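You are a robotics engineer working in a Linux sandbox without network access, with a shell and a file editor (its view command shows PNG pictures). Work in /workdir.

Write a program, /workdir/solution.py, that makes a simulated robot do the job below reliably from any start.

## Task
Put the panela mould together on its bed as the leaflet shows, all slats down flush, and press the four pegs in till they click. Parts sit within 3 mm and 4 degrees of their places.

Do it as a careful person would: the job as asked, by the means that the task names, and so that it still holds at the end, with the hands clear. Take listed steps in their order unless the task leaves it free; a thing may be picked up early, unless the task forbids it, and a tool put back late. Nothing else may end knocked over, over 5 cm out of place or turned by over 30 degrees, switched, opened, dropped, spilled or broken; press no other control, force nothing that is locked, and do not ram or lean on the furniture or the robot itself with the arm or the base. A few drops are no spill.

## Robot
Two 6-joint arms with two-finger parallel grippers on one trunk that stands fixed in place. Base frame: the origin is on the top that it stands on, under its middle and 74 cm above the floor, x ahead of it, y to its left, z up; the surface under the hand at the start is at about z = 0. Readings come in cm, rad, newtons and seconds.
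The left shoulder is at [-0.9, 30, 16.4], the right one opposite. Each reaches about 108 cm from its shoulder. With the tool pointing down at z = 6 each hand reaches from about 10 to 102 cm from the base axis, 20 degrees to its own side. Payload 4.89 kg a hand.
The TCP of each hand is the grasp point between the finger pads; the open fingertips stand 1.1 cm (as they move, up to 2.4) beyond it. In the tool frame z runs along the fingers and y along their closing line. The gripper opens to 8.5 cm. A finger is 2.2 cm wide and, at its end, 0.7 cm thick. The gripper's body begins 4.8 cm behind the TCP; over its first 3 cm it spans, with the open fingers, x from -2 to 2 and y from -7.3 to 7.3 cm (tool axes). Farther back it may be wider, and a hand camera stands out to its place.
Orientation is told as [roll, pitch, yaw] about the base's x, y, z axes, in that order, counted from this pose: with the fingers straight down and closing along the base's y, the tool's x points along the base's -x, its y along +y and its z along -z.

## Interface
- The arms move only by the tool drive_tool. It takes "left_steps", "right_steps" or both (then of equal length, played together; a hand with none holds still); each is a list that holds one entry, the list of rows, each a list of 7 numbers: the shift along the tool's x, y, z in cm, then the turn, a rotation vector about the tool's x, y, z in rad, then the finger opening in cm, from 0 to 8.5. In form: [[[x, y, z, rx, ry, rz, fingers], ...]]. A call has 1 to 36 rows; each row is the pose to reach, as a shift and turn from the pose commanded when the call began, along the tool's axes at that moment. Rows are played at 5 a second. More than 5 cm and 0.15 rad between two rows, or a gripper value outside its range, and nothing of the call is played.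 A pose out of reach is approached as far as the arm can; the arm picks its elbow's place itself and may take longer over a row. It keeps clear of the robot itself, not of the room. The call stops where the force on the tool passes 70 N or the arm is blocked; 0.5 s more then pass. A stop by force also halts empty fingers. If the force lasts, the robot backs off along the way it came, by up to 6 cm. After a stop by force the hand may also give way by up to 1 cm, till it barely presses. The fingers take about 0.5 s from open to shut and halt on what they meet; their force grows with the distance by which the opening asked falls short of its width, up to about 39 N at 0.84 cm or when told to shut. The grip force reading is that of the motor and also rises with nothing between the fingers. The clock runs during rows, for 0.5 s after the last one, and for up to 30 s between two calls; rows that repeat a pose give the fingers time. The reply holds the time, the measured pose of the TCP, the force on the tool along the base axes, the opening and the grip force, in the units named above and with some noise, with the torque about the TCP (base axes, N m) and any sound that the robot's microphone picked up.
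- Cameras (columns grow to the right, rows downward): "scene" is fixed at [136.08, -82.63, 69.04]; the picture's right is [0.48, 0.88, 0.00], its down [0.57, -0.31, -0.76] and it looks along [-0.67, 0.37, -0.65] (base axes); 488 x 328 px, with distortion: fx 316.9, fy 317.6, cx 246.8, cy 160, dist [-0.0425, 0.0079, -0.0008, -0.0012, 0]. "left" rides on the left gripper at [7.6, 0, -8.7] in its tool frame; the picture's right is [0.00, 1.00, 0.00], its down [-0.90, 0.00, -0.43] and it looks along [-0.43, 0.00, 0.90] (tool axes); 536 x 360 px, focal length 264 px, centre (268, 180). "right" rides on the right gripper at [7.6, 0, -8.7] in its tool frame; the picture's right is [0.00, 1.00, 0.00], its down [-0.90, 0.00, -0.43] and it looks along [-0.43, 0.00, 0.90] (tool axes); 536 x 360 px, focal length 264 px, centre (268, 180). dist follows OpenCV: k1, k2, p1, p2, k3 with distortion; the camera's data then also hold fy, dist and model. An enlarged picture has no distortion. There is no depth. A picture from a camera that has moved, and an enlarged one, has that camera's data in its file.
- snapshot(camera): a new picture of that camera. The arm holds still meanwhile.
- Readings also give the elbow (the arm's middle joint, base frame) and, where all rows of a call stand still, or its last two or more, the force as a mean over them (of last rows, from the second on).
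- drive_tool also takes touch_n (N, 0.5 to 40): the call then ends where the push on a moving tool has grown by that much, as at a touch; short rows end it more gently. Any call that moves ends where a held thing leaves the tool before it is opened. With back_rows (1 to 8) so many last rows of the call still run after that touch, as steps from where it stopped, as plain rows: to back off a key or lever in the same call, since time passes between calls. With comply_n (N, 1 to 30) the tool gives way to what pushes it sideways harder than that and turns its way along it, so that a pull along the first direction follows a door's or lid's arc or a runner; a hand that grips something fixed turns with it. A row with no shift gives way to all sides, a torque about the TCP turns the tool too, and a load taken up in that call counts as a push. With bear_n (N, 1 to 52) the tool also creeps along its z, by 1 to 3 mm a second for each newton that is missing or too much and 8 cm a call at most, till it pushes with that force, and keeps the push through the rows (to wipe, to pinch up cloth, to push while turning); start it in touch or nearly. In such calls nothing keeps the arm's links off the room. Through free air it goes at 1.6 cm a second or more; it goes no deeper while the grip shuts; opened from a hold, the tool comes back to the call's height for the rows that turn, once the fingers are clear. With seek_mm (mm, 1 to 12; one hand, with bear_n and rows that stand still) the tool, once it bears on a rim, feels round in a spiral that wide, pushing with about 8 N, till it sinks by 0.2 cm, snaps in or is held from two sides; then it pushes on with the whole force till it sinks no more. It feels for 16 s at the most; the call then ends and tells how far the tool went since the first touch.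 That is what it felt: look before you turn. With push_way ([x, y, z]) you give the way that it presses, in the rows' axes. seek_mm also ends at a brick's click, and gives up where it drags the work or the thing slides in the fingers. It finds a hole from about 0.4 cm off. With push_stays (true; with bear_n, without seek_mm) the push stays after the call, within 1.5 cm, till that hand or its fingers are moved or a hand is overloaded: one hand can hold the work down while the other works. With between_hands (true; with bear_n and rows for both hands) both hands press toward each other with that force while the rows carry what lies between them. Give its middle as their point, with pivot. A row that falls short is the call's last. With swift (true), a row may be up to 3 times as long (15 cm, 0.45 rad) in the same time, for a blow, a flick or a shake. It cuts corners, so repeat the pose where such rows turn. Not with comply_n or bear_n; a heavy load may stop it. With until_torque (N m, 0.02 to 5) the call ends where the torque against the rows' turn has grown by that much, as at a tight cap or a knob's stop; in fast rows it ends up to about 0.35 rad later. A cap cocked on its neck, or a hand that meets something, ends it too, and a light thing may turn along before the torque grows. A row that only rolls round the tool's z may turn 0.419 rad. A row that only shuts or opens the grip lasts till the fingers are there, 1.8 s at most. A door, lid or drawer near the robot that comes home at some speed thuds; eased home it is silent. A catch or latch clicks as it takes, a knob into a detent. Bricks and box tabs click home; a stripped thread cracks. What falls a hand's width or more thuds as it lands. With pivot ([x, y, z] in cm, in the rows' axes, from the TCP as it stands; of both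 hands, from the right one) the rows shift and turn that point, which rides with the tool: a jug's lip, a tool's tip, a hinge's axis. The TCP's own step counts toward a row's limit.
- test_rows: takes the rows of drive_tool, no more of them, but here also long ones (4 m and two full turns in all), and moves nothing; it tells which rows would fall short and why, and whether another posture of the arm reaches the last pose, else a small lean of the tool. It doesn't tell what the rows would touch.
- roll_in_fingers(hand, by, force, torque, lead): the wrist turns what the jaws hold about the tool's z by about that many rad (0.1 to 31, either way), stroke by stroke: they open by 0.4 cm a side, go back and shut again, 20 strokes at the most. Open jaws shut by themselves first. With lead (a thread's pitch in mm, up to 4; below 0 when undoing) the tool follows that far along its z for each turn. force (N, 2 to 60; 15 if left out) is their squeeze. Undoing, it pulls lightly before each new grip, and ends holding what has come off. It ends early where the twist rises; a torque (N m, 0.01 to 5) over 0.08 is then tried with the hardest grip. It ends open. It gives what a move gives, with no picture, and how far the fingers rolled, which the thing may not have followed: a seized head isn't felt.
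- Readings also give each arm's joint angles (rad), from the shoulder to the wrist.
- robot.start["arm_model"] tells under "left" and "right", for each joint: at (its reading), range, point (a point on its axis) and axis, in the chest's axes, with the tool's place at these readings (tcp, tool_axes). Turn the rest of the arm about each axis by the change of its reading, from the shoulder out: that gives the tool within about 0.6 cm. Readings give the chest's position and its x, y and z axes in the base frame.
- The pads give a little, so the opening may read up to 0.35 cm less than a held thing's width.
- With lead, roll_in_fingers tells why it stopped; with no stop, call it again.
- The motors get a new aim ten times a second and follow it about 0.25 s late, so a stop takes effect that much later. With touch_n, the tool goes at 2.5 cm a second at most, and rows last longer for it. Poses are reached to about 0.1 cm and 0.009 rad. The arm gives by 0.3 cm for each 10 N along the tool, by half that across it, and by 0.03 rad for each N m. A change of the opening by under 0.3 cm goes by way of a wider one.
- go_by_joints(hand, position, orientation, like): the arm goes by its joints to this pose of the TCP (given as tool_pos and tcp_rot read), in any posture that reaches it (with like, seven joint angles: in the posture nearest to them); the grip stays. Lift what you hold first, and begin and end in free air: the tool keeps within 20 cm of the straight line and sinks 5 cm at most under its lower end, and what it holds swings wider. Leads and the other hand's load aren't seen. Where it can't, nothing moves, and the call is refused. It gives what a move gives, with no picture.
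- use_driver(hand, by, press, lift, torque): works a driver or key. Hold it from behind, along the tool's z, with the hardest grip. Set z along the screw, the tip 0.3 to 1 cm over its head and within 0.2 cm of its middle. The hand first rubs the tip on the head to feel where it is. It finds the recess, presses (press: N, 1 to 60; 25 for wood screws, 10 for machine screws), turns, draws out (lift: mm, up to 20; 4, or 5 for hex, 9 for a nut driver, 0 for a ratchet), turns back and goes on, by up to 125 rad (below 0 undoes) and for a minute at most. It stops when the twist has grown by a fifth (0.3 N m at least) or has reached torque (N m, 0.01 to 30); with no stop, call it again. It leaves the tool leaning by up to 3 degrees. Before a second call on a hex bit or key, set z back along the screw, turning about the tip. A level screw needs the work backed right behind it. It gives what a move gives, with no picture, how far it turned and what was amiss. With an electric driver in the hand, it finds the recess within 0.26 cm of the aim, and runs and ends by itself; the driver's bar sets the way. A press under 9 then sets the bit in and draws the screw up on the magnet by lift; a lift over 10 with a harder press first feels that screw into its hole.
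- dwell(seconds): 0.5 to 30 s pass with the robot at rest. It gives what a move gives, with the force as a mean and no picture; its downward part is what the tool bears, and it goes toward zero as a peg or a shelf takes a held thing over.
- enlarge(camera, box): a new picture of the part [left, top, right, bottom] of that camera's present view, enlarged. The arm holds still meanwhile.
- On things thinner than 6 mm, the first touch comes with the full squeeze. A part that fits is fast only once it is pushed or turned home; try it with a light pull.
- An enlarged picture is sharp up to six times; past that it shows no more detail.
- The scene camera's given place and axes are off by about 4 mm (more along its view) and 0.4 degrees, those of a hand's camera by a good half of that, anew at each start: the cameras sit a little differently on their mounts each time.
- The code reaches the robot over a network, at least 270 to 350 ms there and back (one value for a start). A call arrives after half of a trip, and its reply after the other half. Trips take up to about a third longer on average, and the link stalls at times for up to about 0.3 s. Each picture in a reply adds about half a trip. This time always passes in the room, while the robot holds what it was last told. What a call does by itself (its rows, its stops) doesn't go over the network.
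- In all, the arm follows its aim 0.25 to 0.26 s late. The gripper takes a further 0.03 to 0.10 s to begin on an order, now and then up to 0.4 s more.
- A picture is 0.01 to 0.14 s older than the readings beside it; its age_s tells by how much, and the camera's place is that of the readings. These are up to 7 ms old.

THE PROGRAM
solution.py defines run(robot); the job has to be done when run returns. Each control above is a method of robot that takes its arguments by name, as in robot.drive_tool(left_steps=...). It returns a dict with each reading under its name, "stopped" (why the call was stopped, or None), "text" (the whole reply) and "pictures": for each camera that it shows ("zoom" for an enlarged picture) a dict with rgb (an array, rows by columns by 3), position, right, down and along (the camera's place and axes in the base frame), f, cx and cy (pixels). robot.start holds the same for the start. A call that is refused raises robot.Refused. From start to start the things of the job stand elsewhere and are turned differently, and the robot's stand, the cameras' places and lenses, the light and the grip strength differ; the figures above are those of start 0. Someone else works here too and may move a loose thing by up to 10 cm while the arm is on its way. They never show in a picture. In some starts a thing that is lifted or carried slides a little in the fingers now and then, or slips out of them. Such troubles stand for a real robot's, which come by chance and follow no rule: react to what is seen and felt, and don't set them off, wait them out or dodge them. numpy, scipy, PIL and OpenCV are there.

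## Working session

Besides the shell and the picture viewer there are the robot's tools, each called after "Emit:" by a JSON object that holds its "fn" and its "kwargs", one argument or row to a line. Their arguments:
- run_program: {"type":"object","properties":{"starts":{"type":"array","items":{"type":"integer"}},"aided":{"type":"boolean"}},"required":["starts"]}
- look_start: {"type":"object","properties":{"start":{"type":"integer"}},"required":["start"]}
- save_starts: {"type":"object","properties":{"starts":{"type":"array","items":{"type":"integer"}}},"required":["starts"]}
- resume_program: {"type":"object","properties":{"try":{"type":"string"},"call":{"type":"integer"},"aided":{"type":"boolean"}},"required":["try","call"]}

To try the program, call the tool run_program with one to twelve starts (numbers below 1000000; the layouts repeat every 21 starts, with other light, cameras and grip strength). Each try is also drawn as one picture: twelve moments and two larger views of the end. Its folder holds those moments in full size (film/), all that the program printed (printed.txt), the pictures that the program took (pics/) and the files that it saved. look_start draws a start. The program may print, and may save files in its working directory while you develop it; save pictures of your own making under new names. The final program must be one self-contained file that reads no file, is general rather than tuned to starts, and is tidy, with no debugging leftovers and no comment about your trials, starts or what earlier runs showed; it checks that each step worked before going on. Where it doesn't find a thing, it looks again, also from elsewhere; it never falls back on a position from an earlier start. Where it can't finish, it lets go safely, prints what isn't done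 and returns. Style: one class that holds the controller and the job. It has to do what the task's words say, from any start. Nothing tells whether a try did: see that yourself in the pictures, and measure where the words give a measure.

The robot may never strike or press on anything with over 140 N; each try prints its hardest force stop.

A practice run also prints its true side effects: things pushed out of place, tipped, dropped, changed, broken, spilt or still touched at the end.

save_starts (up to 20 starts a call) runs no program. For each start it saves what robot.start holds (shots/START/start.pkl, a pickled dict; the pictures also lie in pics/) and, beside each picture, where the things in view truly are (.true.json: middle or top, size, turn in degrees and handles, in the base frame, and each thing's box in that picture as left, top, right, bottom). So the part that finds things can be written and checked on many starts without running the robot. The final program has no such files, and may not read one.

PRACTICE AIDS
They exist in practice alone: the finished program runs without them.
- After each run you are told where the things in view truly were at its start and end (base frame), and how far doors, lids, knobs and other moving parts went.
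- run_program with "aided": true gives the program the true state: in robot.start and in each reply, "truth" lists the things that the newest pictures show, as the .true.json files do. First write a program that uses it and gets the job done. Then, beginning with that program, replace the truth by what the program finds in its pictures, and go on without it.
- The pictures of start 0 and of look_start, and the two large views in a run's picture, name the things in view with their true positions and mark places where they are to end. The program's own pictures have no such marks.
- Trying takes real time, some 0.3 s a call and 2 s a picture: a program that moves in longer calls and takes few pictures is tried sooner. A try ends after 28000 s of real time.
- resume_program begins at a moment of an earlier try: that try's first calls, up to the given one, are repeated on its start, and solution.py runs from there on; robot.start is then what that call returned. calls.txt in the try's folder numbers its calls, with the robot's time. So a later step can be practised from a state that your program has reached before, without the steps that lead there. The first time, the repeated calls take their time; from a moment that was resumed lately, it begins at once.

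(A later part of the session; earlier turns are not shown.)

```bash
cd /workdir && cat src/e_plan.py
```

```text
# ---------------------------------------------------------------- keeping clear

BERTH = 1.8  # the gap kept on the way
LEAST = 0.14  # the narrowest gap that a finger goes into
HOVER = 4.5  # how far from a part the fingers stop before they slide onto it
FURNITURE = joined([box((-50, 200), (-200, 200), (-5, 0)), box((-9, 9), (-9, 9), (0, 99))])  # bench and trunk
ALONG_BENCH = -45 * DEG
BENCH = pose((12, 12, 0), turn(ALONG_BENCH * Z))  # x runs along the middle of the bench
UNSEEN = box((-50, 33), (0, 70), (0, 14))  # the bench before the left arm, which the survey leaves out


def off_bench(point):
    """How far a point is outside the part of the bench that is well clear of its edges."""
    return distance(box((10, 115), (-30, 13), (-9, 99), BENCH), point[None])[0]


def worlds(things):
    """What stands on the bench, and the floor that it stands on: the bench's top and the boards.
    The floor is set a little low, since a fingertip may brush it."""
    frames, halves = joined([FURNITURE, solid_of(things)])
    flat = (halves[:, :2].min(axis=1) > 12) & (frames[:, 2, 3] < BOARD_TOP)
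    return (frames[~flat], halves[~flat]), (raised(frames[flat], -0.1), halves[flat])


def bounds(solid):
    extent = np.einsum("nij,nj->ni", np.abs(solid[0][:, :3, :3]), solid[1])
    return solid[0][:, :3, 3] - extent, solid[0][:, :3, 3] + extent


def near_pairs(world, low, high):
    """The pairs of a box of the world and a span (from low to high) whose bounds overlap."""
    lows, highs = bounds(world)
    near = np.flatnonzero(((lows < high.max(axis=0)) & (highs > low.min(axis=0))).all(axis=1))
    meet = np.ones((len(near), len(low)), bool)
    for k in range(3):
        meet &= (lows[near, k, None] < high[:, k]) & (highs[near, k, None] > low[:, k])
    i, j = np.nonzero(meet)
    return near[i], j


def gaps(solid, poses, world, ample):
    """For each pose of the solid, how far it is from the world at least, up to ample; below 0 they overlap."""
    least = np.full(len(poses), ample)
    if not len(poses):
        return least
    frames, halves = (poses[:, None] @ solid[0]).reshape(-1, 4, 4), np.tile(solid[1], (len(poses), 1))
    low, high = bounds((frames, halves))
    i, j = near_pairs(world, low - ample, high + ample)
    between = np.einsum("ni,nij->nj", frames[j, :3, 3] - world[0][i, :3, 3], world[0][i, :3, :3])
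    near = norm(np.maximum(np.abs(between) - world[1][i], 0)) < norm(halves)[j] + ample
    i, j, between = i[near], j[near], between[near]
    axes = frames[j, :3, :3].transpose(0, 2, 1) @ world[0][i, :3, :3]
    own = np.broadcast_to(np.eye(3), axes.shape)
    ways = unit(np.concatenate([own, axes, np.cross(own[:, :, None], axes[:, None]).reshape(-1, 9, 3) + 1e-6], axis=1))
    apart = (np.abs(dot(ways, between[:, None])) - dot(np.abs(ways), world[1][i, None])
             - dot(np.abs(ways @ axes.transpose(0, 2, 1)), halves[j, None]))
    np.minimum.at(least, j // len(solid[1]), apart.max(axis=1))
    return least


def clearance(hand, tools, load, world, ample=1.0):
    """For each pose of the tool, the least gap that the arm and the load (a solid in the tool's
    frame) leave to the world, up to ample. It is far below 0 for a pose out of reach."""
    joints, links = arm_at(hand, tools)
    least, left = np.full(len(tools), -99.0), np.flatnonzero(within_range(joints))
    if len(left):
        least[left] = gaps(load, tools[left], world, ample)
        for (a, b), radius, count in zip(links[:, :, left], LINK_RADII, LINK_SPHERES):
            centres = np.linspace(a, b, count, axis=1).reshape(-1, 3)
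            i, j = near_pairs(world, centres - radius - ample, centres + radius + ample)
            local = np.einsum("ni,nij->nj", centres[j] - world[0][i, :3, 3], world[0][i, :3, :3])
            np.minimum.at(least, left[j // count], norm(np.maximum(np.abs(local) - world[1][i], 0)) - radius)
    return least


@cache
def hand_solid(opening):
    return joined([fingers(min(opening, WIDEST)), BODY])


def route(hand, start, goal, load, world):
    """Rows that take the tool from start to goal with a good berth, or None."""
    ends = np.array([start, goal])
    end_gaps = clearance(hand, ends, load, world, BERTH + 0.2)

    def clear(tools):
        away = norm(tools[:, None, :3, 3] - ends[:, :3, 3])
        needed = np.minimum((end_gaps - 0.1 + 0.22 * away).min(axis=1), BERTH)
        return clearance(hand, tools, load, world, BERTH + 0.2) > np.maximum(needed, min(end_gaps[0], 0) - 0.1)

    if end_gaps[1] < 0:
        return None
    stops = []
    for (here, there), rise, pull in product((ends, ends[::-1]), (0, 4, 9, 16, 26), (0, 9, 22)):
        place = here[:3, 3] + rise * Z + pull * unit((SHOULDER * MIRROR[hand] - here[:3, 3]) * (1, 1, 0))
        stops += [pose(place, axes) for axes in (here[:3, :3], turn_onto(here[:3, 2], -Z) @ here[:3, :3], there[:3, :3])]
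    stops = np.concatenate([ends, np.array(stops)[clear(np.array(stops))]])
    stances = np.array([stance(hand, stop) for stop in stops])
    apart = stances[:, None] - stances
    lengths = norm(apart[..., :3]) + 8 * norm(apart[..., 3:]) + 2
    checked = set()
    while len(checked) < 400:
        total, before = dijkstra(np.where(np.isfinite(lengths), lengths, 0), indices=1, return_predecessors=True)
        if not np.isfinite(total[0]):
            break
        chain = [0]
        while chain[-1] != 1:
            chain.append(before[chain[-1]])
        for a, b in zip(chain, chain[1:]):
            if (a, b) not in checked:
                checked.add((a, b))
                if not clear(path_through(hand, stops[[a, b]], 1.5)).all():
                    lengths[a, b] = lengths[b, a] = np.inf
                    break
        else:
            return path_through(hand, stops[chain])
    return None


def viewpoints(target, points, count, aways, tool, load, world):
    """Poses of the right hand, the nearest first, whose camera sees the points from different sides."""
    options = np.array(list(product(aways, np.arange(0, 360, 20) * DEG, np.array([42, 54, 66, 78, 89]) * DEG)))
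    tools = np.array([looking_at(target, *option) for option in options])
    fine = (clearance("right", tools, load, world, BERTH + 1) > BERTH) & (tools[:, 2, 3] > 13)
    tools, eyes = tools[fine], (tools[fine] @ CAMERA)[:, :3, 3]
    seen = np.array([1 - hidden(world, points, eye, 0.1).mean() for eye in eyes])
    merits, chosen = 3 * seen - 0.04 * options[fine, 0] - 0.3 * options[fine, 2], []
    for _ in range(min(count, len(tools))):
        travel = norm(np.array([stance("right", other) - stance("right", tool) for other in tools])[:, 3:])
        alikeness = (unit(eyes - target) @ unit(eyes[chosen] - target).T).max(axis=1, initial=0.5)
        chosen.append(np.argmax(merits - 0.12 * travel - 2 * (1 - np.arccos(np.minimum(alikeness, 1)))))
        tool = tools[chosen[-1]]
    return tools[chosen]


# ---------------------------------------------------------------- grips
# A grip is the pose of the tool in the frame of the part that it holds.

def pinches(kind, frame, width, face, enough, tips, slants, cost=0.0):
    """Grips that shut along the frame's y on a face (points, of which enough make a full hold), with the
    fingertips at one of the (x, z) tips and the fingers at one of the slants (degrees) from straight down."""
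    tools = np.array([pose((x, 0, z), turn(slant * DEG * Y) @ DOWN) for (x, z), slant in product(tips, slants)])
    across, _, along = np.moveaxis(within((tools, None), face), 2, 0)
    touched = (np.abs(across) < 1.0) & (np.abs(along + 1.6) < 1.5)
    count = np.maximum(touched.sum(axis=1), 1)
    middles = carry(frame, touched @ face / count[:, None])
    costs = cost + 3 * np.maximum(1 - count / enough, 0) + (dot(touched, across) / count) ** 2 + 0.1 * abs(middles[:, 0])
    tilts = 0.55 * (-along * touched).max(axis=1) / width
    tools = frame @ tools @ pose((0, 0, -fingertip(width)))
    keep = touched.sum(axis=1) > enough / 2
    keep[keep] = gaps(hand_solid(width + 0.7), tools[keep], SHAPES[kind].solid, 0.3) > 0.25
    return tools[keep], np.full(keep.sum(), width), costs[keep], middles[keep], tilts[keep]


@cache
def grips_of(kind):
    """The grips of a part, with their widths, their costs, the middles of what the pads touch, and
    by how much the hand may be tilted against the part, which then turns as the fingers shut."""
    rolled = [pose(axes=turn(quarter * np.pi / 2 * X)) for quarter in range(4)]
    if kind == "peg":
        head, shaft = spaced(-0.9, 0.8, 0.1)[:, None] * Z, spaced(-5.2, -1.1, 0.1)[:, None] * Z
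        families = [(rolled[0], 2 * HEAD_RADIUS, head, 16, product(spaced(-1.2, 1.2, 0.3), repeat=2), range(-120, 121, 10)),
                    (rolled[0], 2 * SHAFT_RADIUS, shaft, 18, product(spaced(-0.6, 0.6, 0.2), (-2.5, -3.2, -3.9)),
                     [side * slant for side in (1, -1) for slant in range(60, 181, 15)], 1.0)]
        families += [(pose(SHAPES[kind].middle) @ frame, PEG_TIP + HEAD_HALF, np.zeros((1, 3)), 1,
                      product(spaced(-0.7, 0.7, 0.2), (-0.15, -0.3)), [0], 4.0) for frame in rolled[1::2]]
    else:
        families, (x, y, z) = [], SHAPES[kind].half
        for frame, (width, height) in zip(rolled, [(y, z), (z, y)] * 2):
            face = np.array(list(product(spaced(0.1 - x, x - 0.1, 0.25), [0], spaced(0.1 - height, height - 0.1, 0.2))))
            for side in (1, -1):
                face = face[distance(SHAPES[kind].solid, carry(frame, face + side * (width - 0.05) * Y)) < 0]
            depths = (1.5, 1.9, 2.4, 2.9) if height == z else (0.75, 0.95, 1.5)
            tips = list(product(spaced(1 - x, x - 1, 0.52), height - np.array(depths)))
            families.append((frame, 2 * width, face, 85 if height == z else 38, tips, range(-60, 61, 15)))
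            families += [(frame, 2 * width, face, 85 if height == z else 38, [(end * (x - 3), 0)], [90 * end])
                         for end in (1, -1)]
        if kind == "long slat":
            tooth = x - BEAM_AT[1] - (2.2 + PLAY) / 2
            face = np.array(list(product(spaced(0.1 - y, y - 0.1, 0.2), [0], spaced(0.1, z - 0.3, 0.2))))
            families += [(pose((end * (x - tooth / 2), 0, 0), turn(np.pi / 2 * Z)), tooth, face, 22,
                          product(spaced(-0.6, 0.6, 0.2), spaced(0.3, 2.1, 0.3)), range(-150, 151, 10), 3.0)
                         for end in (1, -1)]
    columns = zip(*[pinches(kind, *family) for family in families])
    return Record(**dict(zip(("poses", "widths", "costs", "middles", "tilts"), map(np.concatenate, columns))))


def spins_of(kind):
    """The turns about its own z that leave a part as it was."""
    return np.array([pose(axes=turn(angle * DEG * Z)) for angle in range(0, 360, 15 if kind == "peg" else 180)])


def raised(tools, rise):
    return pose((0, 0, rise)) @ tools


def drawn_back(tools, by):
    """The poses from which the fingers slide onto a part: above it where they can, else behind it."""
    closing = tools[..., :3, 1]
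    way = np.where(np.abs(tools[..., 2:3, 2]) > 0.3, unit(Z - closing[..., 2:] * closing), -tools[..., :3, 2])
    tools = tools.copy()
    tools[..., :3, 3] += by * way
    return tools


def awkwardness(hand, tools):
    """A cost for leaning the tool and for nearing the ends of the joints' ranges."""
    joints = arm_at(hand, tools)[0]
    slack = np.minimum(joints - JOINT_RANGES[:, 0], JOINT_RANGES[:, 1] - joints).min(axis=1)
    lean = np.arccos(np.clip(-tools[:, 2, 2], -1, 1))
    return np.where(slack > 0, 1.2 * lean ** 2 + 0.3 * lean + 3 * np.maximum(0.3 - slack, 0), np.inf)


def tightness(gap):
    return np.where(gap > LEAST, 0.9 / np.clip(gap, LEAST, 0.9) - 1, np.inf)


def put_costs(hand, tools, width, rises, world):
    """The cost of bringing a part down by these rises to each pose of the tool, and letting go there."""
    costs = awkwardness(hand, tools)
    least = np.ones(len(tools))
    for rise, opening in [(0, width), *product(rises, [width + 1.0])]:
        left = np.flatnonzero(np.isfinite(costs) & (least > LEAST))
        least[left] = np.minimum(least[left], clearance(hand, raised(tools[left], rise), hand_solid(opening), world))
    return costs + tightness(least)


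def seat_costs(kind, slot, world):
    """For each grip of a part, the cost of bringing it into the slot with the right hand."""
    grips, spins = grips_of(kind), spins_of(kind)[::2 if kind == "peg" else 1]
    costs = np.full(len(grips.costs), np.inf)
    fit_for_it = (grips.poses[:, 2, 2] < -0.4) & np.isclose(grips.widths, 2 * SHAPES[kind].half[1])
    if fit_for_it.any():
        tools = (raised(slot.pose, slot.release) @ spins[:, None] @ grips.poses[fit_for_it]).reshape(-1, 4, 4)
        each = put_costs("right", tools, 2 * SHAPES[kind].half[1], (0, 2, slot.hover - slot.release), world)
        costs[fit_for_it] = each.reshape(len(spins), -1).min(axis=0)
    return costs


def pick_costs(tools, width, world, floor, part):
    """For each pose of the tool: the cost of sliding the fingers onto a part there, and the best opening for it."""
    openings = np.minimum(width + np.array([0.7, 1.2, 2.0, 3.0]), WIDEST)
    costs = np.full((len(openings), len(tools)), np.inf)
    left, least = np.arange(len(tools)), np.ones(len(tools))
    for row, opening in enumerate([width, *openings], -1):
        low = clearance("right", tools[left], hand_solid(opening), floor)
        least[left] = np.minimum(least[left], np.where(low > LEAST, low + 0.2, low))
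        left = left[least[left] > LEAST]
        least[left] = np.minimum(least[left], clearance("right", tools[left], hand_solid(opening), world))
        left = left[least[left] > LEAST]
        if row >= 0:
            on_way = [clearance("right", drawn_back(tools[left], back), hand_solid(opening), joined([world, part]))
                      for back in (0, 2, HOVER)]
            costs[row, left] = tightness(np.min([least[left], *on_way], axis=0)) + 0.03 * opening
    return costs.min(axis=0), openings[costs.argmin(axis=0)]


def best_pick(part, later, world, floor, spurned):
    """The cheapest way for the right hand to take a part, given what each grip costs later on; or None.
    The floor is what lies flat under the part, and spurned are poses of the tool that have failed."""
    grips, spins = grips_of(part.kind), spins_of(part.kind)
    tilts = np.zeros(1) if part.kind == "peg" else np.arange(-49, 50, 7) * DEG
    usable = np.isfinite(later)[:, None] & (np.abs(tilts) < np.maximum(grips.tilts, 0.13)[:, None])
    g, t, s = np.nonzero(np.repeat(usable[..., None], len(spins), axis=2))
    askew = Rotation.from_rotvec(tilts[t, None] * X).as_matrix()
    tools = part.pose @ spins[s] @ stacked(grips.middles[g], askew) @ stacked(-grips.middles[g], np.eye(3)) @ grips.poses[g]
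    costs = later[g] + grips.costs[g] + 3 * np.abs(tilts[t]) + awkwardness("right", tools)
    costs[tools[:, 2, 2] > -0.35] = np.inf
    for tool in spurned:
        costs += 3 * (norm(tools[:, :3, 3] - tool[:3, 3]) < 2) * (np.abs(tools[:, :3, 1] @ tool[:3, 1]) > 0.9)
    order, best = np.argsort(costs)[:np.isfinite(costs).sum()], Record(cost=np.inf)
    for batch in np.array_split(order, len(order) // 400 + 1):
        batch = batch[costs[batch] < best.cost - 0.2]
        for width in np.unique(grips.widths[g[batch]]):
            some = batch[grips.widths[g[batch]] == width]
            totals, openings = pick_costs(tools[some], width, world, floor, solid_of([part]))
            totals += costs[some]
            if totals.min() < best.cost:
                i = totals.argmin()
                best = Record(cost=totals[i], tool=tools[some[i]], grip=grips.poses[g[some[i]]], width=width,
                              opening=openings[i])
    return best if np.isfinite(best.cost) else None


def top_of(part, share):
    """A spot on top of a part: on a peg's head, or that share of the way from a slat's middle to its end."""
    if part.kind == "peg":
        return part.pose[:3, 3] + HEAD_HALF * Z
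    half = SHAPES[part.kind].half
    return carry(part.pose, share * half * X) + half[1:] @ np.abs(part.pose[2, 1:3]) * Z


def best_touch(spot, shift, leans, world):
    """The cost and the pose of the right hand that puts its shut fingertips on a spot and can shift them from there."""
    outward = np.cross(unit((spot - SHOULDER) * (1, 1, 0)), Z)
    tools = np.array([pose(spot, turn(lean * DEG * outward) @ turn(yaw * DEG * Z) @ DOWN) @ pose(-fingertip(0) * Z)
                      for lean, yaw in product(leans, range(0, 360, 15))])
    costs = awkwardness("right", tools)
    for by in (0 * Z, 3 * Z, shift / 2, shift):
        costs += tightness(clearance("right", shifted(tools, by), hand_solid(0), world))
    return costs.min(), tools[costs.argmin()]


def best_drag(part, later, world, floor):
    """How to draw a part by a fingertip to where it can be gripped: the tool's pose and its shift; or None."""
    solid, around, middle = SHAPES[part.kind].solid, joined([world, floor]), part.pose[:3, 3]
    lies_flat = part.kind != "peg" and abs(part.pose[2, 1]) > 0.7
    drags = []
    for length, angle in product((3, 6), np.arange(0, 360, 30) * DEG):
        way = turn((heading(level_axis(part.kind, part.pose)) + angle) * Z) @ X
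        places = np.array([shifted(part.pose, along * way + 0.15 * Z) for along in spaced(0, length, 1)])
        room = gaps(solid, places, around, 1.0)
        touches = [best_touch(top_of(part, share), length * way, (0, 20, 35), around) for share in (0, -0.5, 0.5)]
        cost, tool = min(touches, key=lambda touch: touch[0] + 0.1 * norm(touch[1][:3, 3] - middle))
        cost += 0.1 * length + 4 * (not lies_flat) * abs(np.sin(angle))
        cost += 2 * max(off_bench(middle + length * way) - off_bench(middle), 0)
        if room.min() > min(room[0], 0.1) - 0.1 and np.isfinite(cost):
            drags.append(Record(cost=cost, tool=tool, shift=length * way))
    drags = sorted(drags, key=lambda drag: drag.cost)[:10]
    for drag in drags:
        way = best_pick(Record(kind=part.kind, pose=shifted(part.pose, drag.shift)), later, world, floor, [])
        drag.cost += way.cost if way else 30
    return min(drags, key=lambda drag: drag.cost, default=None)


def places_to_rest(hand, held, boards, world):
    """Poses of the tool that lay what it holds on a free patch of a board, the best first."""
    kind = held.part.kind
    if kind == "peg":
        rests = turn(83 * DEG * Y) @ spins_of(kind)[:, :3, :3]
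    else:
        rests = np.array([turn(slope * DEG * Y) @ turn(roll * DEG * X)
                          for slope, roll in product((0, -25, 25, -50, 50), (0, 90, 180, 270))])
    spots = np.concatenate([carry(board.pose, list(product((-7, 0, 7), (-6, 0, 6), [BOARD_TOP]))) for board in boards])
    depths = -(SHAPES[kind].outline[:, 0] @ rests[:, 2].T).min(axis=0)
    rest, spot, yaw, drop = np.array(list(product(range(len(rests)), range(len(spots)), range(0, 360, 30), (1, 6, 15)))).T
    places = stacked(spots[spot] + (depths[rest] + drop / 10)[:, None] * Z,
                     Rotation.from_rotvec(yaw[:, None] * DEG * Z).as_matrix() @ rests[rest])
    tools = places @ held.grip
    costs = awkwardness(hand, tools) + drop / 3 + 0.05 * norm(spots - boards[0].pose[:3, 3])[spot]
    if kind != "peg":
        costs += 2 * (places[:, 2, 2] < 0.99) + 8 * np.abs(places[:, 2, 0])
    best = np.argsort(costs)[:1500]
    best = best[np.isfinite(costs[best])]
    crowding = 4 - gaps(SHAPES[kind].solid, places[best], world[0], 4.0)
    costs = costs[best] + np.where(crowding < 3.5, crowding, np.inf)
    costs += put_costs(hand, tools[best], held.width, (0, 4.5), joined(world))
    return tools[best][np.argsort(costs)[:np.isfinite(costs).sum()]]


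def handovers(held, spots, world):
    """Ways for the left hand to take a slat by its end and hold it upright for the right one, the best first."""
    kind, grips = held.part.kind, grips_of(held.part.kind)
    options = np.array(list(product(range(len(spots)), (16, 18, 21), range(0, 360, 15), (0, 90, 180, 270))))
    upright = stacked(spots[options[:, 0]] + options[:, 1:2] * Z, Rotation.from_rotvec(options[:, 2:3] * DEG * Z).as_matrix())
    offered = upright @ stacked(0 * options[:, :3], Rotation.from_rotvec(options[:, 3:] * DEG * X).as_matrix())
    load = joined([hand_solid(held.width + 1), moved(inverse(held.grip), SHAPES[kind].solid)])
    costs = awkwardness("right", offered @ held.grip) + 0.2 * options[:, 1] + 0.3 * options[:, 0]
    costs[clearance("right", offered @ held.grip, load, world, 2.0) < BERTH] = np.inf
    ways = []
    for i in np.flatnonzero(np.abs(grips.poses[:, 0, 2]) > 0.99):
        grip, width = grips.poses[i], grips.widths[i]
        if gaps(hand_solid(width + 3), grip[None], moved(held.grip, hand_solid(held.width + 2)), 2.0)[0] < BERTH:
            continue
        total = costs + grips.costs[i] + 0.5 * width
        for tools in (offered @ grip, drawn_back(offered @ grip, 6), upright @ grip, drawn_back(upright @ grip, 6)):
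            total += awkwardness("left", tools) / 2
            total[clearance("left", tools, hand_solid(width + 3), joined([world, UNSEEN])) < 0.9] = np.inf
        wound = arm_at("left", offered @ grip)[0][:, 5] - arm_at("left", upright @ grip)[0][:, 5]
        total += 0.5 * np.abs(wound) + awkwardness("right", upright @ pose((0, 0, 8), DOWN)).clip(max=9)
        ways += [Record(cost=total[k], offer=offered[k] @ held.grip, upright=upright[k] @ grip, grip=grip, width=width)
                 for k in np.argsort(total)[:10] if np.isfinite(total[k])]
    return sorted(ways, key=lambda way: way.cost)
```

```bash
cd /workdir && sed -n 1,330p src/f_job.py
```

```text
# ---------------------------------------------------------------- the job

Trouble = RuntimeError  # a step did not go as planned
HANDS = ("left", "right")
OTHER = {"left": "right", "right": "left"}
SEATED = 0.25  # how far from its place a seated part may seem to be
SWEEPS = [(25 * DEG, 0), (80 * DEG, 8), (130 * DEG, -10)]  # slant to the bench's length, shift across it
STEPS = 70  # steps of the assembly, failed ones included, after which the robot gives up
REGRIP = 7.0  # what it costs to take a part by a grip that can't seat it


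def slots_on(bed, watcher):
    """The parts' places, in the leaflet's order and the farthest from the watcher first. Counted up
    from its seat, a part enters at entry, is let go at release and is looked at from hover."""
    level, across, slots = BED_TOP + SLAT_HEIGHT / 2, turn(np.pi / 2 * Z), []
    for kind, places, entry, release, hover in (
            ("long slat", [pose((0, y, level)) for y in LONG_AT], 1.25, 0, 4.8),
            ("cross slat", [pose((x, 0, level), across) for x in CROSS_AT], SLAT_HEIGHT, 0, 4.8),
            ("end beam", [pose((x, 0, level), across) for x in BEAM_AT], SLAT_HEIGHT, 0, 4.8),
            ("peg", [pose((x, y, BED_TOP + SLAT_HEIGHT + HEAD_HALF)) for x, y in product(BEAM_AT, HOLE_AT)], 5.0, 2.5, 6.3)):
        slots += [Record(kind=kind, pose=place, entry=entry, release=release, hover=hover, part=None, done=False)
                  for place in sorted(bed @ places, key=lambda place: -norm(place[:3, 3] - watcher))]
    return slots


def misfit(kind, first, second):
    """How far apart the ends of a part are in two poses."""
    half = SHAPES[kind].half
    ends = [HEAD_HALF * Z, -PEG_TIP * Z] if kind == "peg" else CORNERS * half * (1, 0, 0.5)
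    return norm(carry(first, ends) - carry(second, ends)).max()


def samples_of(kind, place):
    return carry(place, SHAPES[kind].outline[:150, 0])


class MouldJob:
    """Finds the parts, seats them one by one with the right hand and presses the pegs home.
    The left hand watches from the side, and holds a slat while the right one changes its grip."""

    def __init__(self, robot):
        self.robot = robot
        self.readings = dict(robot.start)
        self.cameras = {name: new_camera() for name in ("left", "right", "scene")}
        self.start_views = {}
        self.opening = dict.fromkeys(HANDS, WIDEST)
        self.held = dict.fromkeys(HANDS)
        self.things, self.slots, self.spurned = [], [], []
        self.unknown = box((38, 200), (-200, 200), (0, 27))
        self.lost_at = None

    # ------------------------------------------------------------ readings and what is known

    def call(self, control, **arguments):
        try:
            reply = getattr(self.robot, control)(**arguments)
        except self.robot.Refused as refusal:
            raise Trouble(f"{control} was refused: {refusal}")
        self.readings.update(reply)
        for hand, held in self.held.items():
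            if held:
                held.part.pose = self.tool(hand) @ inverse(held.grip)
        return reply

    def tool(self, hand):
        axes = Rotation.from_euler("xyz", self.readings[hand + "_tcp_rot"]).as_matrix() @ DOWN
        return pose(self.readings[hand + "_tool_pos"], axes)

    def width(self, hand):
        return float(np.clip(self.readings[hand + "_gripper_width"], 0, WIDEST))

    def fixture(self, kind):
        return next((thing for thing in self.things if thing.kind == kind), None)

    def besides(self, *some):
        return [thing for thing in self.things if all(thing is not one for one in some)]

    def in_hand(self, hand):
        return self.held[hand] and self.held[hand].part

    def loose(self, kind):
        placed = [slot.part for slot in self.slots] + [self.in_hand(hand) for hand in HANDS]
        return [thing for thing in self.besides(*placed) if thing.kind == kind]

    def limb(self, hand):
        tool = self.tool(hand)
        return joined([arm_solid(hand, tool), moved(tool, hand_solid(round(self.width(hand), 1)))])

    def world(self, hand, *without):
        """What a hand has to keep clear of: all that stands about, and the floor."""
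        standing, floor = worlds(self.besides(self.in_hand(hand), *without))
        return joined([standing, self.unknown, self.limb(OTHER[hand])]), floor

    def load(self, hand):
        held = self.held[hand]
        if held:
            return joined([hand_solid(held.width), moved(inverse(held.grip), SHAPES[held.part.kind].solid)])
        return hand_solid(self.opening[hand])

    # ------------------------------------------------------------ moving

    def drive(self, hand, path, **options):
        """Play poses of the tool as rows. Tells whether all were played."""
        for some in np.array_split([*path, path[-1]], len(path) // 22 + 1):
            steps = inverse(self.tool(hand)) @ some
            rows = [[*map(float, (*step[:3, 3], *turn_of(step), self.opening[hand]))] for step in steps]
            stopped = self.call("drive_tool", **{hand + "_steps": [rows]}, **options)["stopped"]
            for holder, held in self.held.items():
                if held and (self.width(holder) < 0.4 or holder == hand and "left the tool" in (stopped or "")):
                    self.held[holder], self.lost_at = None, held.part.pose[:3, 3]
                    self.things = self.besides(held.part)
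                    raise Trouble(f"the {held.part.kind} slipped out of the {holder} hand")
            if stopped:
                return False
        return True

    def slide(self, hand, goal, step=2.0, **options):
        return self.drive(hand, path_through(hand, [self.tool(hand), goal], step), **options)

    def go(self, hand, goal):
        world = joined([*self.world(hand), UNSEEN if hand == "left" else NOTHING])
        path = route(hand, self.tool(hand), goal, self.load(hand), world)
        if path is None:
            raise Trouble(f"there is no clear way for the {hand} hand")
        if not self.drive(hand, path) or norm((self.tool(hand) - goal)[:3, 3]) > 1:
            raise Trouble(f"the {hand} hand did not get where it was going")

    def set_fingers(self, hand, opening):
        self.opening[hand] = min(opening, WIDEST)
        self.drive(hand, [self.tool(hand)])

    def let_go(self, hand, by=HOVER):
        held, self.held[hand] = self.held[hand], None
        self.set_fingers(hand, max(held.width, self.width(hand)) + 1.0)
        self.slide(hand, drawn_back(self.tool(hand), by))

    def grasp(self, hand, part, way):
        """Slide the open fingers onto a part and shut them; where that fails, draw back."""
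        start = self.tool(hand)
        self.slide(hand, drawn_back(way.tool, 2.5), touch_n=6)
        if norm((self.tool(hand) - drawn_back(way.tool, 2.5))[:3, 3]) < 0.6:
            self.slide(hand, way.tool, 1.0, touch_n=6)
        if norm((self.tool(hand) - way.tool)[:3, 3]) < 0.45:
            self.set_fingers(hand, 0)
            if abs(self.width(hand) - way.width + 0.05) < 0.35:
                grip = way.grip @ inverse(way.tool) @ self.tool(hand)
                self.held[hand] = Record(part=part, grip=grip, width=way.width)
                return
            self.set_fingers(hand, way.opening)
        self.spurned.append(way.tool)
        self.slide(hand, start)
        raise Trouble(f"the {hand} hand did not get hold of the {part.kind}")

    # ------------------------------------------------------------ looking

    def view(self, name, picture):
        view = make_view(picture, self.cameras[name], self.width(name) if name in HANDS else None)
        view.blocked = joined([self.limb(hand) for hand in HANDS if hand != name])
        return view

    def enlarged(self, name, middle, zoom):
        half = self.start_views[name].size / zoom / 2
        middle = np.clip(middle, half, self.start_views[name].size - half)
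        frame = np.rint([*(middle - half), *(middle + half)]).astype(int).tolist()
        return self.view(name, self.call("enlarge", camera=name, box=frame)["pictures"]["zoom"])

    def close_up(self, name, points, margin):
        """A view from a camera as it stands, enlarged to the points and a margin round them."""
        plain = self.start_views[name]
        lens = Record(f=plain.f, centre=plain.centre,
                      pose=(self.tool(name) @ CAMERA if name in HANDS else plain.given) @ self.cameras[name].mount)
        pixels = np.clip(project(lens, points), 0, plain.size)
        per_cm = plain.f / norm(points.mean(axis=0) - lens.pose[:3, 3])
        zoom = min(*(plain.size / (np.ptp(pixels, axis=0) + 2 * margin * per_cm)), 22 / per_cm, 6)
        return self.enlarged(name, (pixels.min(axis=0) + pixels.max(axis=0)) / 2, max(zoom, 1.05))

    def glance(self, kind, place):
        """Views of a thing from all the cameras that see some of it."""
        views = [self.close_up(name, samples_of(kind, place), 3) for name in self.cameras]
        return [view for view in views if shown(kind, place, view, NOTHING) > 0.15]

    def look_round(self, points, count, aways, margin):
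        """Take the right hand's camera to several sides of the points."""
        self.set_fingers("right", WIDEST)
        views = []
        for tool in viewpoints(points.mean(axis=0), points, count, aways, self.tool("right"), self.load("right"),
                               joined(self.world("right", *self.things_at(points)))):
            with suppress(Trouble):
                self.go("right", tool)
                views.append(self.close_up("right", points, margin))
        return views

    def things_at(self, points):
        return [thing for thing in self.things
                if thing.kind in PARTS and np.median(distance(solid_of([thing]), points)) < 0.2]

    def sweep(self, side, aside):
        """Pictures all along the bench, seen from one side (an angle to its length) and then from the other."""
        self.set_fingers("right", WIDEST)
        views = []
        for i, along in enumerate(spaced(24, 120, 12)):
            if not self.fixture("leaflet"):
                self.find_fixture("leaflet", views + list(self.start_views.values()))
            for away, dip, share in product((44, 36), (72, 60, 50), (1, 0.5)):
                with suppress(Trouble):
                    bearing = ALONG_BENCH + (-1) ** i * side * share
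                    self.go("right", looking_at(carry(BENCH, (along, aside, 0)), away, bearing, dip * DEG))
                    views.append(self.enlarged("right", self.start_views["right"].size * (0.5, 0.44), 1.3))
                    break
        return views

    def find_fixture(self, kind, views):
        self.things += find(kind, 1, views, self.things)
        if self.fixture("leaflet") and len(self.unknown[0]):
            self.unknown = box((25, 200), (-200, 200), (0, 10))

    def follow(self, thing, views):
        """Note where the bed, a board or the leaflet has got to, if the views show that it has moved."""
        kind, others = thing.kind, solid_of(self.besides(thing))
        if sum(shown(kind, thing.pose, view, others) > 0.25 for view in views) < 2:
            return
        place, score = best_fit(kind, [thing.pose], views, others)
        if score < FAINT:
            for found in find(kind, 1, views, [one for one in self.besides(thing) if one.kind in FIXTURES]):
                if found.score > PLAIN and norm((found.pose - place)[:3, 3]) < 15:
                    half_turn = np.pi * (kind == "bed" and found.pose[:3, 0] @ place[:3, 0] < 0)
                    place, score = found.pose @ pose(axes=turn(half_turn * Z)), found.score
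        if score > max(agreement(kind, thing.pose, views, others) + 0.1, FAINT):
            riders = self.slots + [slot.part for slot in self.slots if slot.part] if kind == "bed" else []
            for rider in riders:
                rider.pose = place @ inverse(thing.pose) @ rider.pose
            thing.pose = place

    def take_in(self, views, kinds=PARTS, anyhow=False):
        """Bring what is known up to date with these views. Returns the loose parts that they show."""
        if self.slots:
            for thing in filter(None, map(self.fixture, FIXTURES)):
                self.follow(thing, views)
        seen = []
        for kind in kinds:
            doubtful = []
            for thing in self.loose(kind):
                others = solid_of(self.besides(thing))
                if sum(shown(kind, thing.pose, view, others) > 0.6 for view in views) > 1:
                    thing.pose, thing.score = best_fit(kind, [thing.pose], views, others)
                    (doubtful if thing.score < SURE else seen).append(thing)
            self.things = self.besides(*doubtful)
            count = PARTS[kind] - sum(thing.kind == kind for thing in self.things)
            found = find(kind, count, views, self.things, anyhow) if count > 0 else []
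            kept = []
            for thing in sorted(found + doubtful, key=lambda thing: -thing.score):
                if thing.score > FAINT and len(kept) < count and not overlaps(kind, thing.pose, solid_of(kept), 0.25):
                    kept.append(thing)
            self.things += kept
            seen += kept
        return seen

    def survey(self):
        """Find the bed and the parts, and fit the cameras' mounts to them."""
        self.start_views = {name: self.view(name, self.robot.start["pictures"][name]) for name in self.cameras}
        for hand in HANDS:
            self.slide(hand, raised(self.tool(hand), max(36 - self.tool(hand)[2, 3], 0)), 3.5)
        self.slide("left", pose((40, 36, 36), DOWN), 3.5)
        self.start_views["scene"] = self.view("scene", self.call("snapshot", camera="scene")["pictures"]["scene"])
        views = []
        for side, aside in SWEEPS:
            views += self.sweep(side, aside)
            for kind in ("leaflet", "bed", "rack"):
                if not self.fixture(kind):
                    self.find_fixture(kind, views)
            if self.fixture("bed") and self.fixture("rack"):
                break
        bed, rack = self.fixture("bed"), self.fixture("rack")
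        if not bed or not rack:
            raise Trouble("the bed and the rack were not found")
        views += self.look_round(samples_of("bed", bed.pose), 3, (33,), 1)
        calibrate(self.cameras["right"], [bed, rack], views, FLAT, (1.2, 0.7, 0.5, 0.3, 0.2, 0.1, 0.1))
        self.take_in(views, ("end beam", "cross slat"))
        self.things += find("board", 1, views, self.things)
        self.take_in(views, ("long slat", "peg"))
        self.unknown = NOTHING
        self.slots = slots_on(bed.pose, self.watch()[:3, 3])
        self.go("left", self.watch())
        for name in ("left", "scene"):
            some = [self.close_up(name, samples_of(thing.kind, thing.pose), 3)
                    for thing in filter(None, map(self.fixture, FIXTURES[:3]))]
            for view in some:
                view.blocked = joined([view.blocked, solid_of(filter(None, [self.fixture("leaflet")]))])
            marks = self.besides(self.fixture("leaflet"))
            aim_roughly(self.cameras[name], marks, some)
            calibrate(self.cameras[name], marks, some, FIXED, (0.6, 0.5, 0.4, 0.3, 0.2, 0.1))
        if leaflet := self.fixture("leaflet"):
            views += self.glance("leaflet", leaflet.pose)
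            for axis in (X, Y, X):
                starts = [leaflet.pose @ pose(by * axis) for by in (0, -1, 1, -2, 2)]
                leaflet.pose, leaflet.score = best_fit("leaflet", starts, views, solid_of(self.besides(leaflet)))

    def watch(self):
        """Where the left hand watches the bed from."""
        middle = self.fixture("bed").pose[:3, 3] + 6 * Z
        return looking_at(middle, 62, heading(middle - SHOULDER * MIRROR["left"]) - 45 * DEG, 25 * DEG)

    def look_for_lost(self):
        """Look for what has gone, round where it was last."""
        spot, self.lost_at = self.lost_at * (1, 1, 0) + 3 * Z, None
        points = spot + CORNERS * (14, 14, 1)
        views = self.look_round(points, 3, (30, 38), 4) + [self.close_up("scene", points, 4)]
        self.take_in(views, anyhow=True)

    def search(self, kind):
        """Look all over the bench for a part, and then closely round the bed and the boards."""
        rounds = [partial(self.sweep, *sweep) for sweep in SWEEPS[::-1]]
        for thing, end in product(filter(None, map(self.fixture, FIXTURES[:3])), (1, -1)):
            points = carry(thing.pose, CORNERS * (10, 16, 1) + (10 * end, 0, 3))
            rounds.append(partial(self.look_round, points, 4, (28,), 2))
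        for look in rounds:
            views = look()
            for anyhow in (False, True):
                self.take_in(views, [kind], anyhow)
                if self.loose(kind):
                    return True
        return False

    def inspect(self, part):
        """Look closely at a part. Returns it as it is seen now."""
        points = samples_of(part.kind, part.pose)
        views = self.look_round(points, 3, (22, 28, 35), 4) + [self.close_up("scene", points, 4)]
        for kinds, anyhow in ((PARTS, False), ([part.kind], True)):
```

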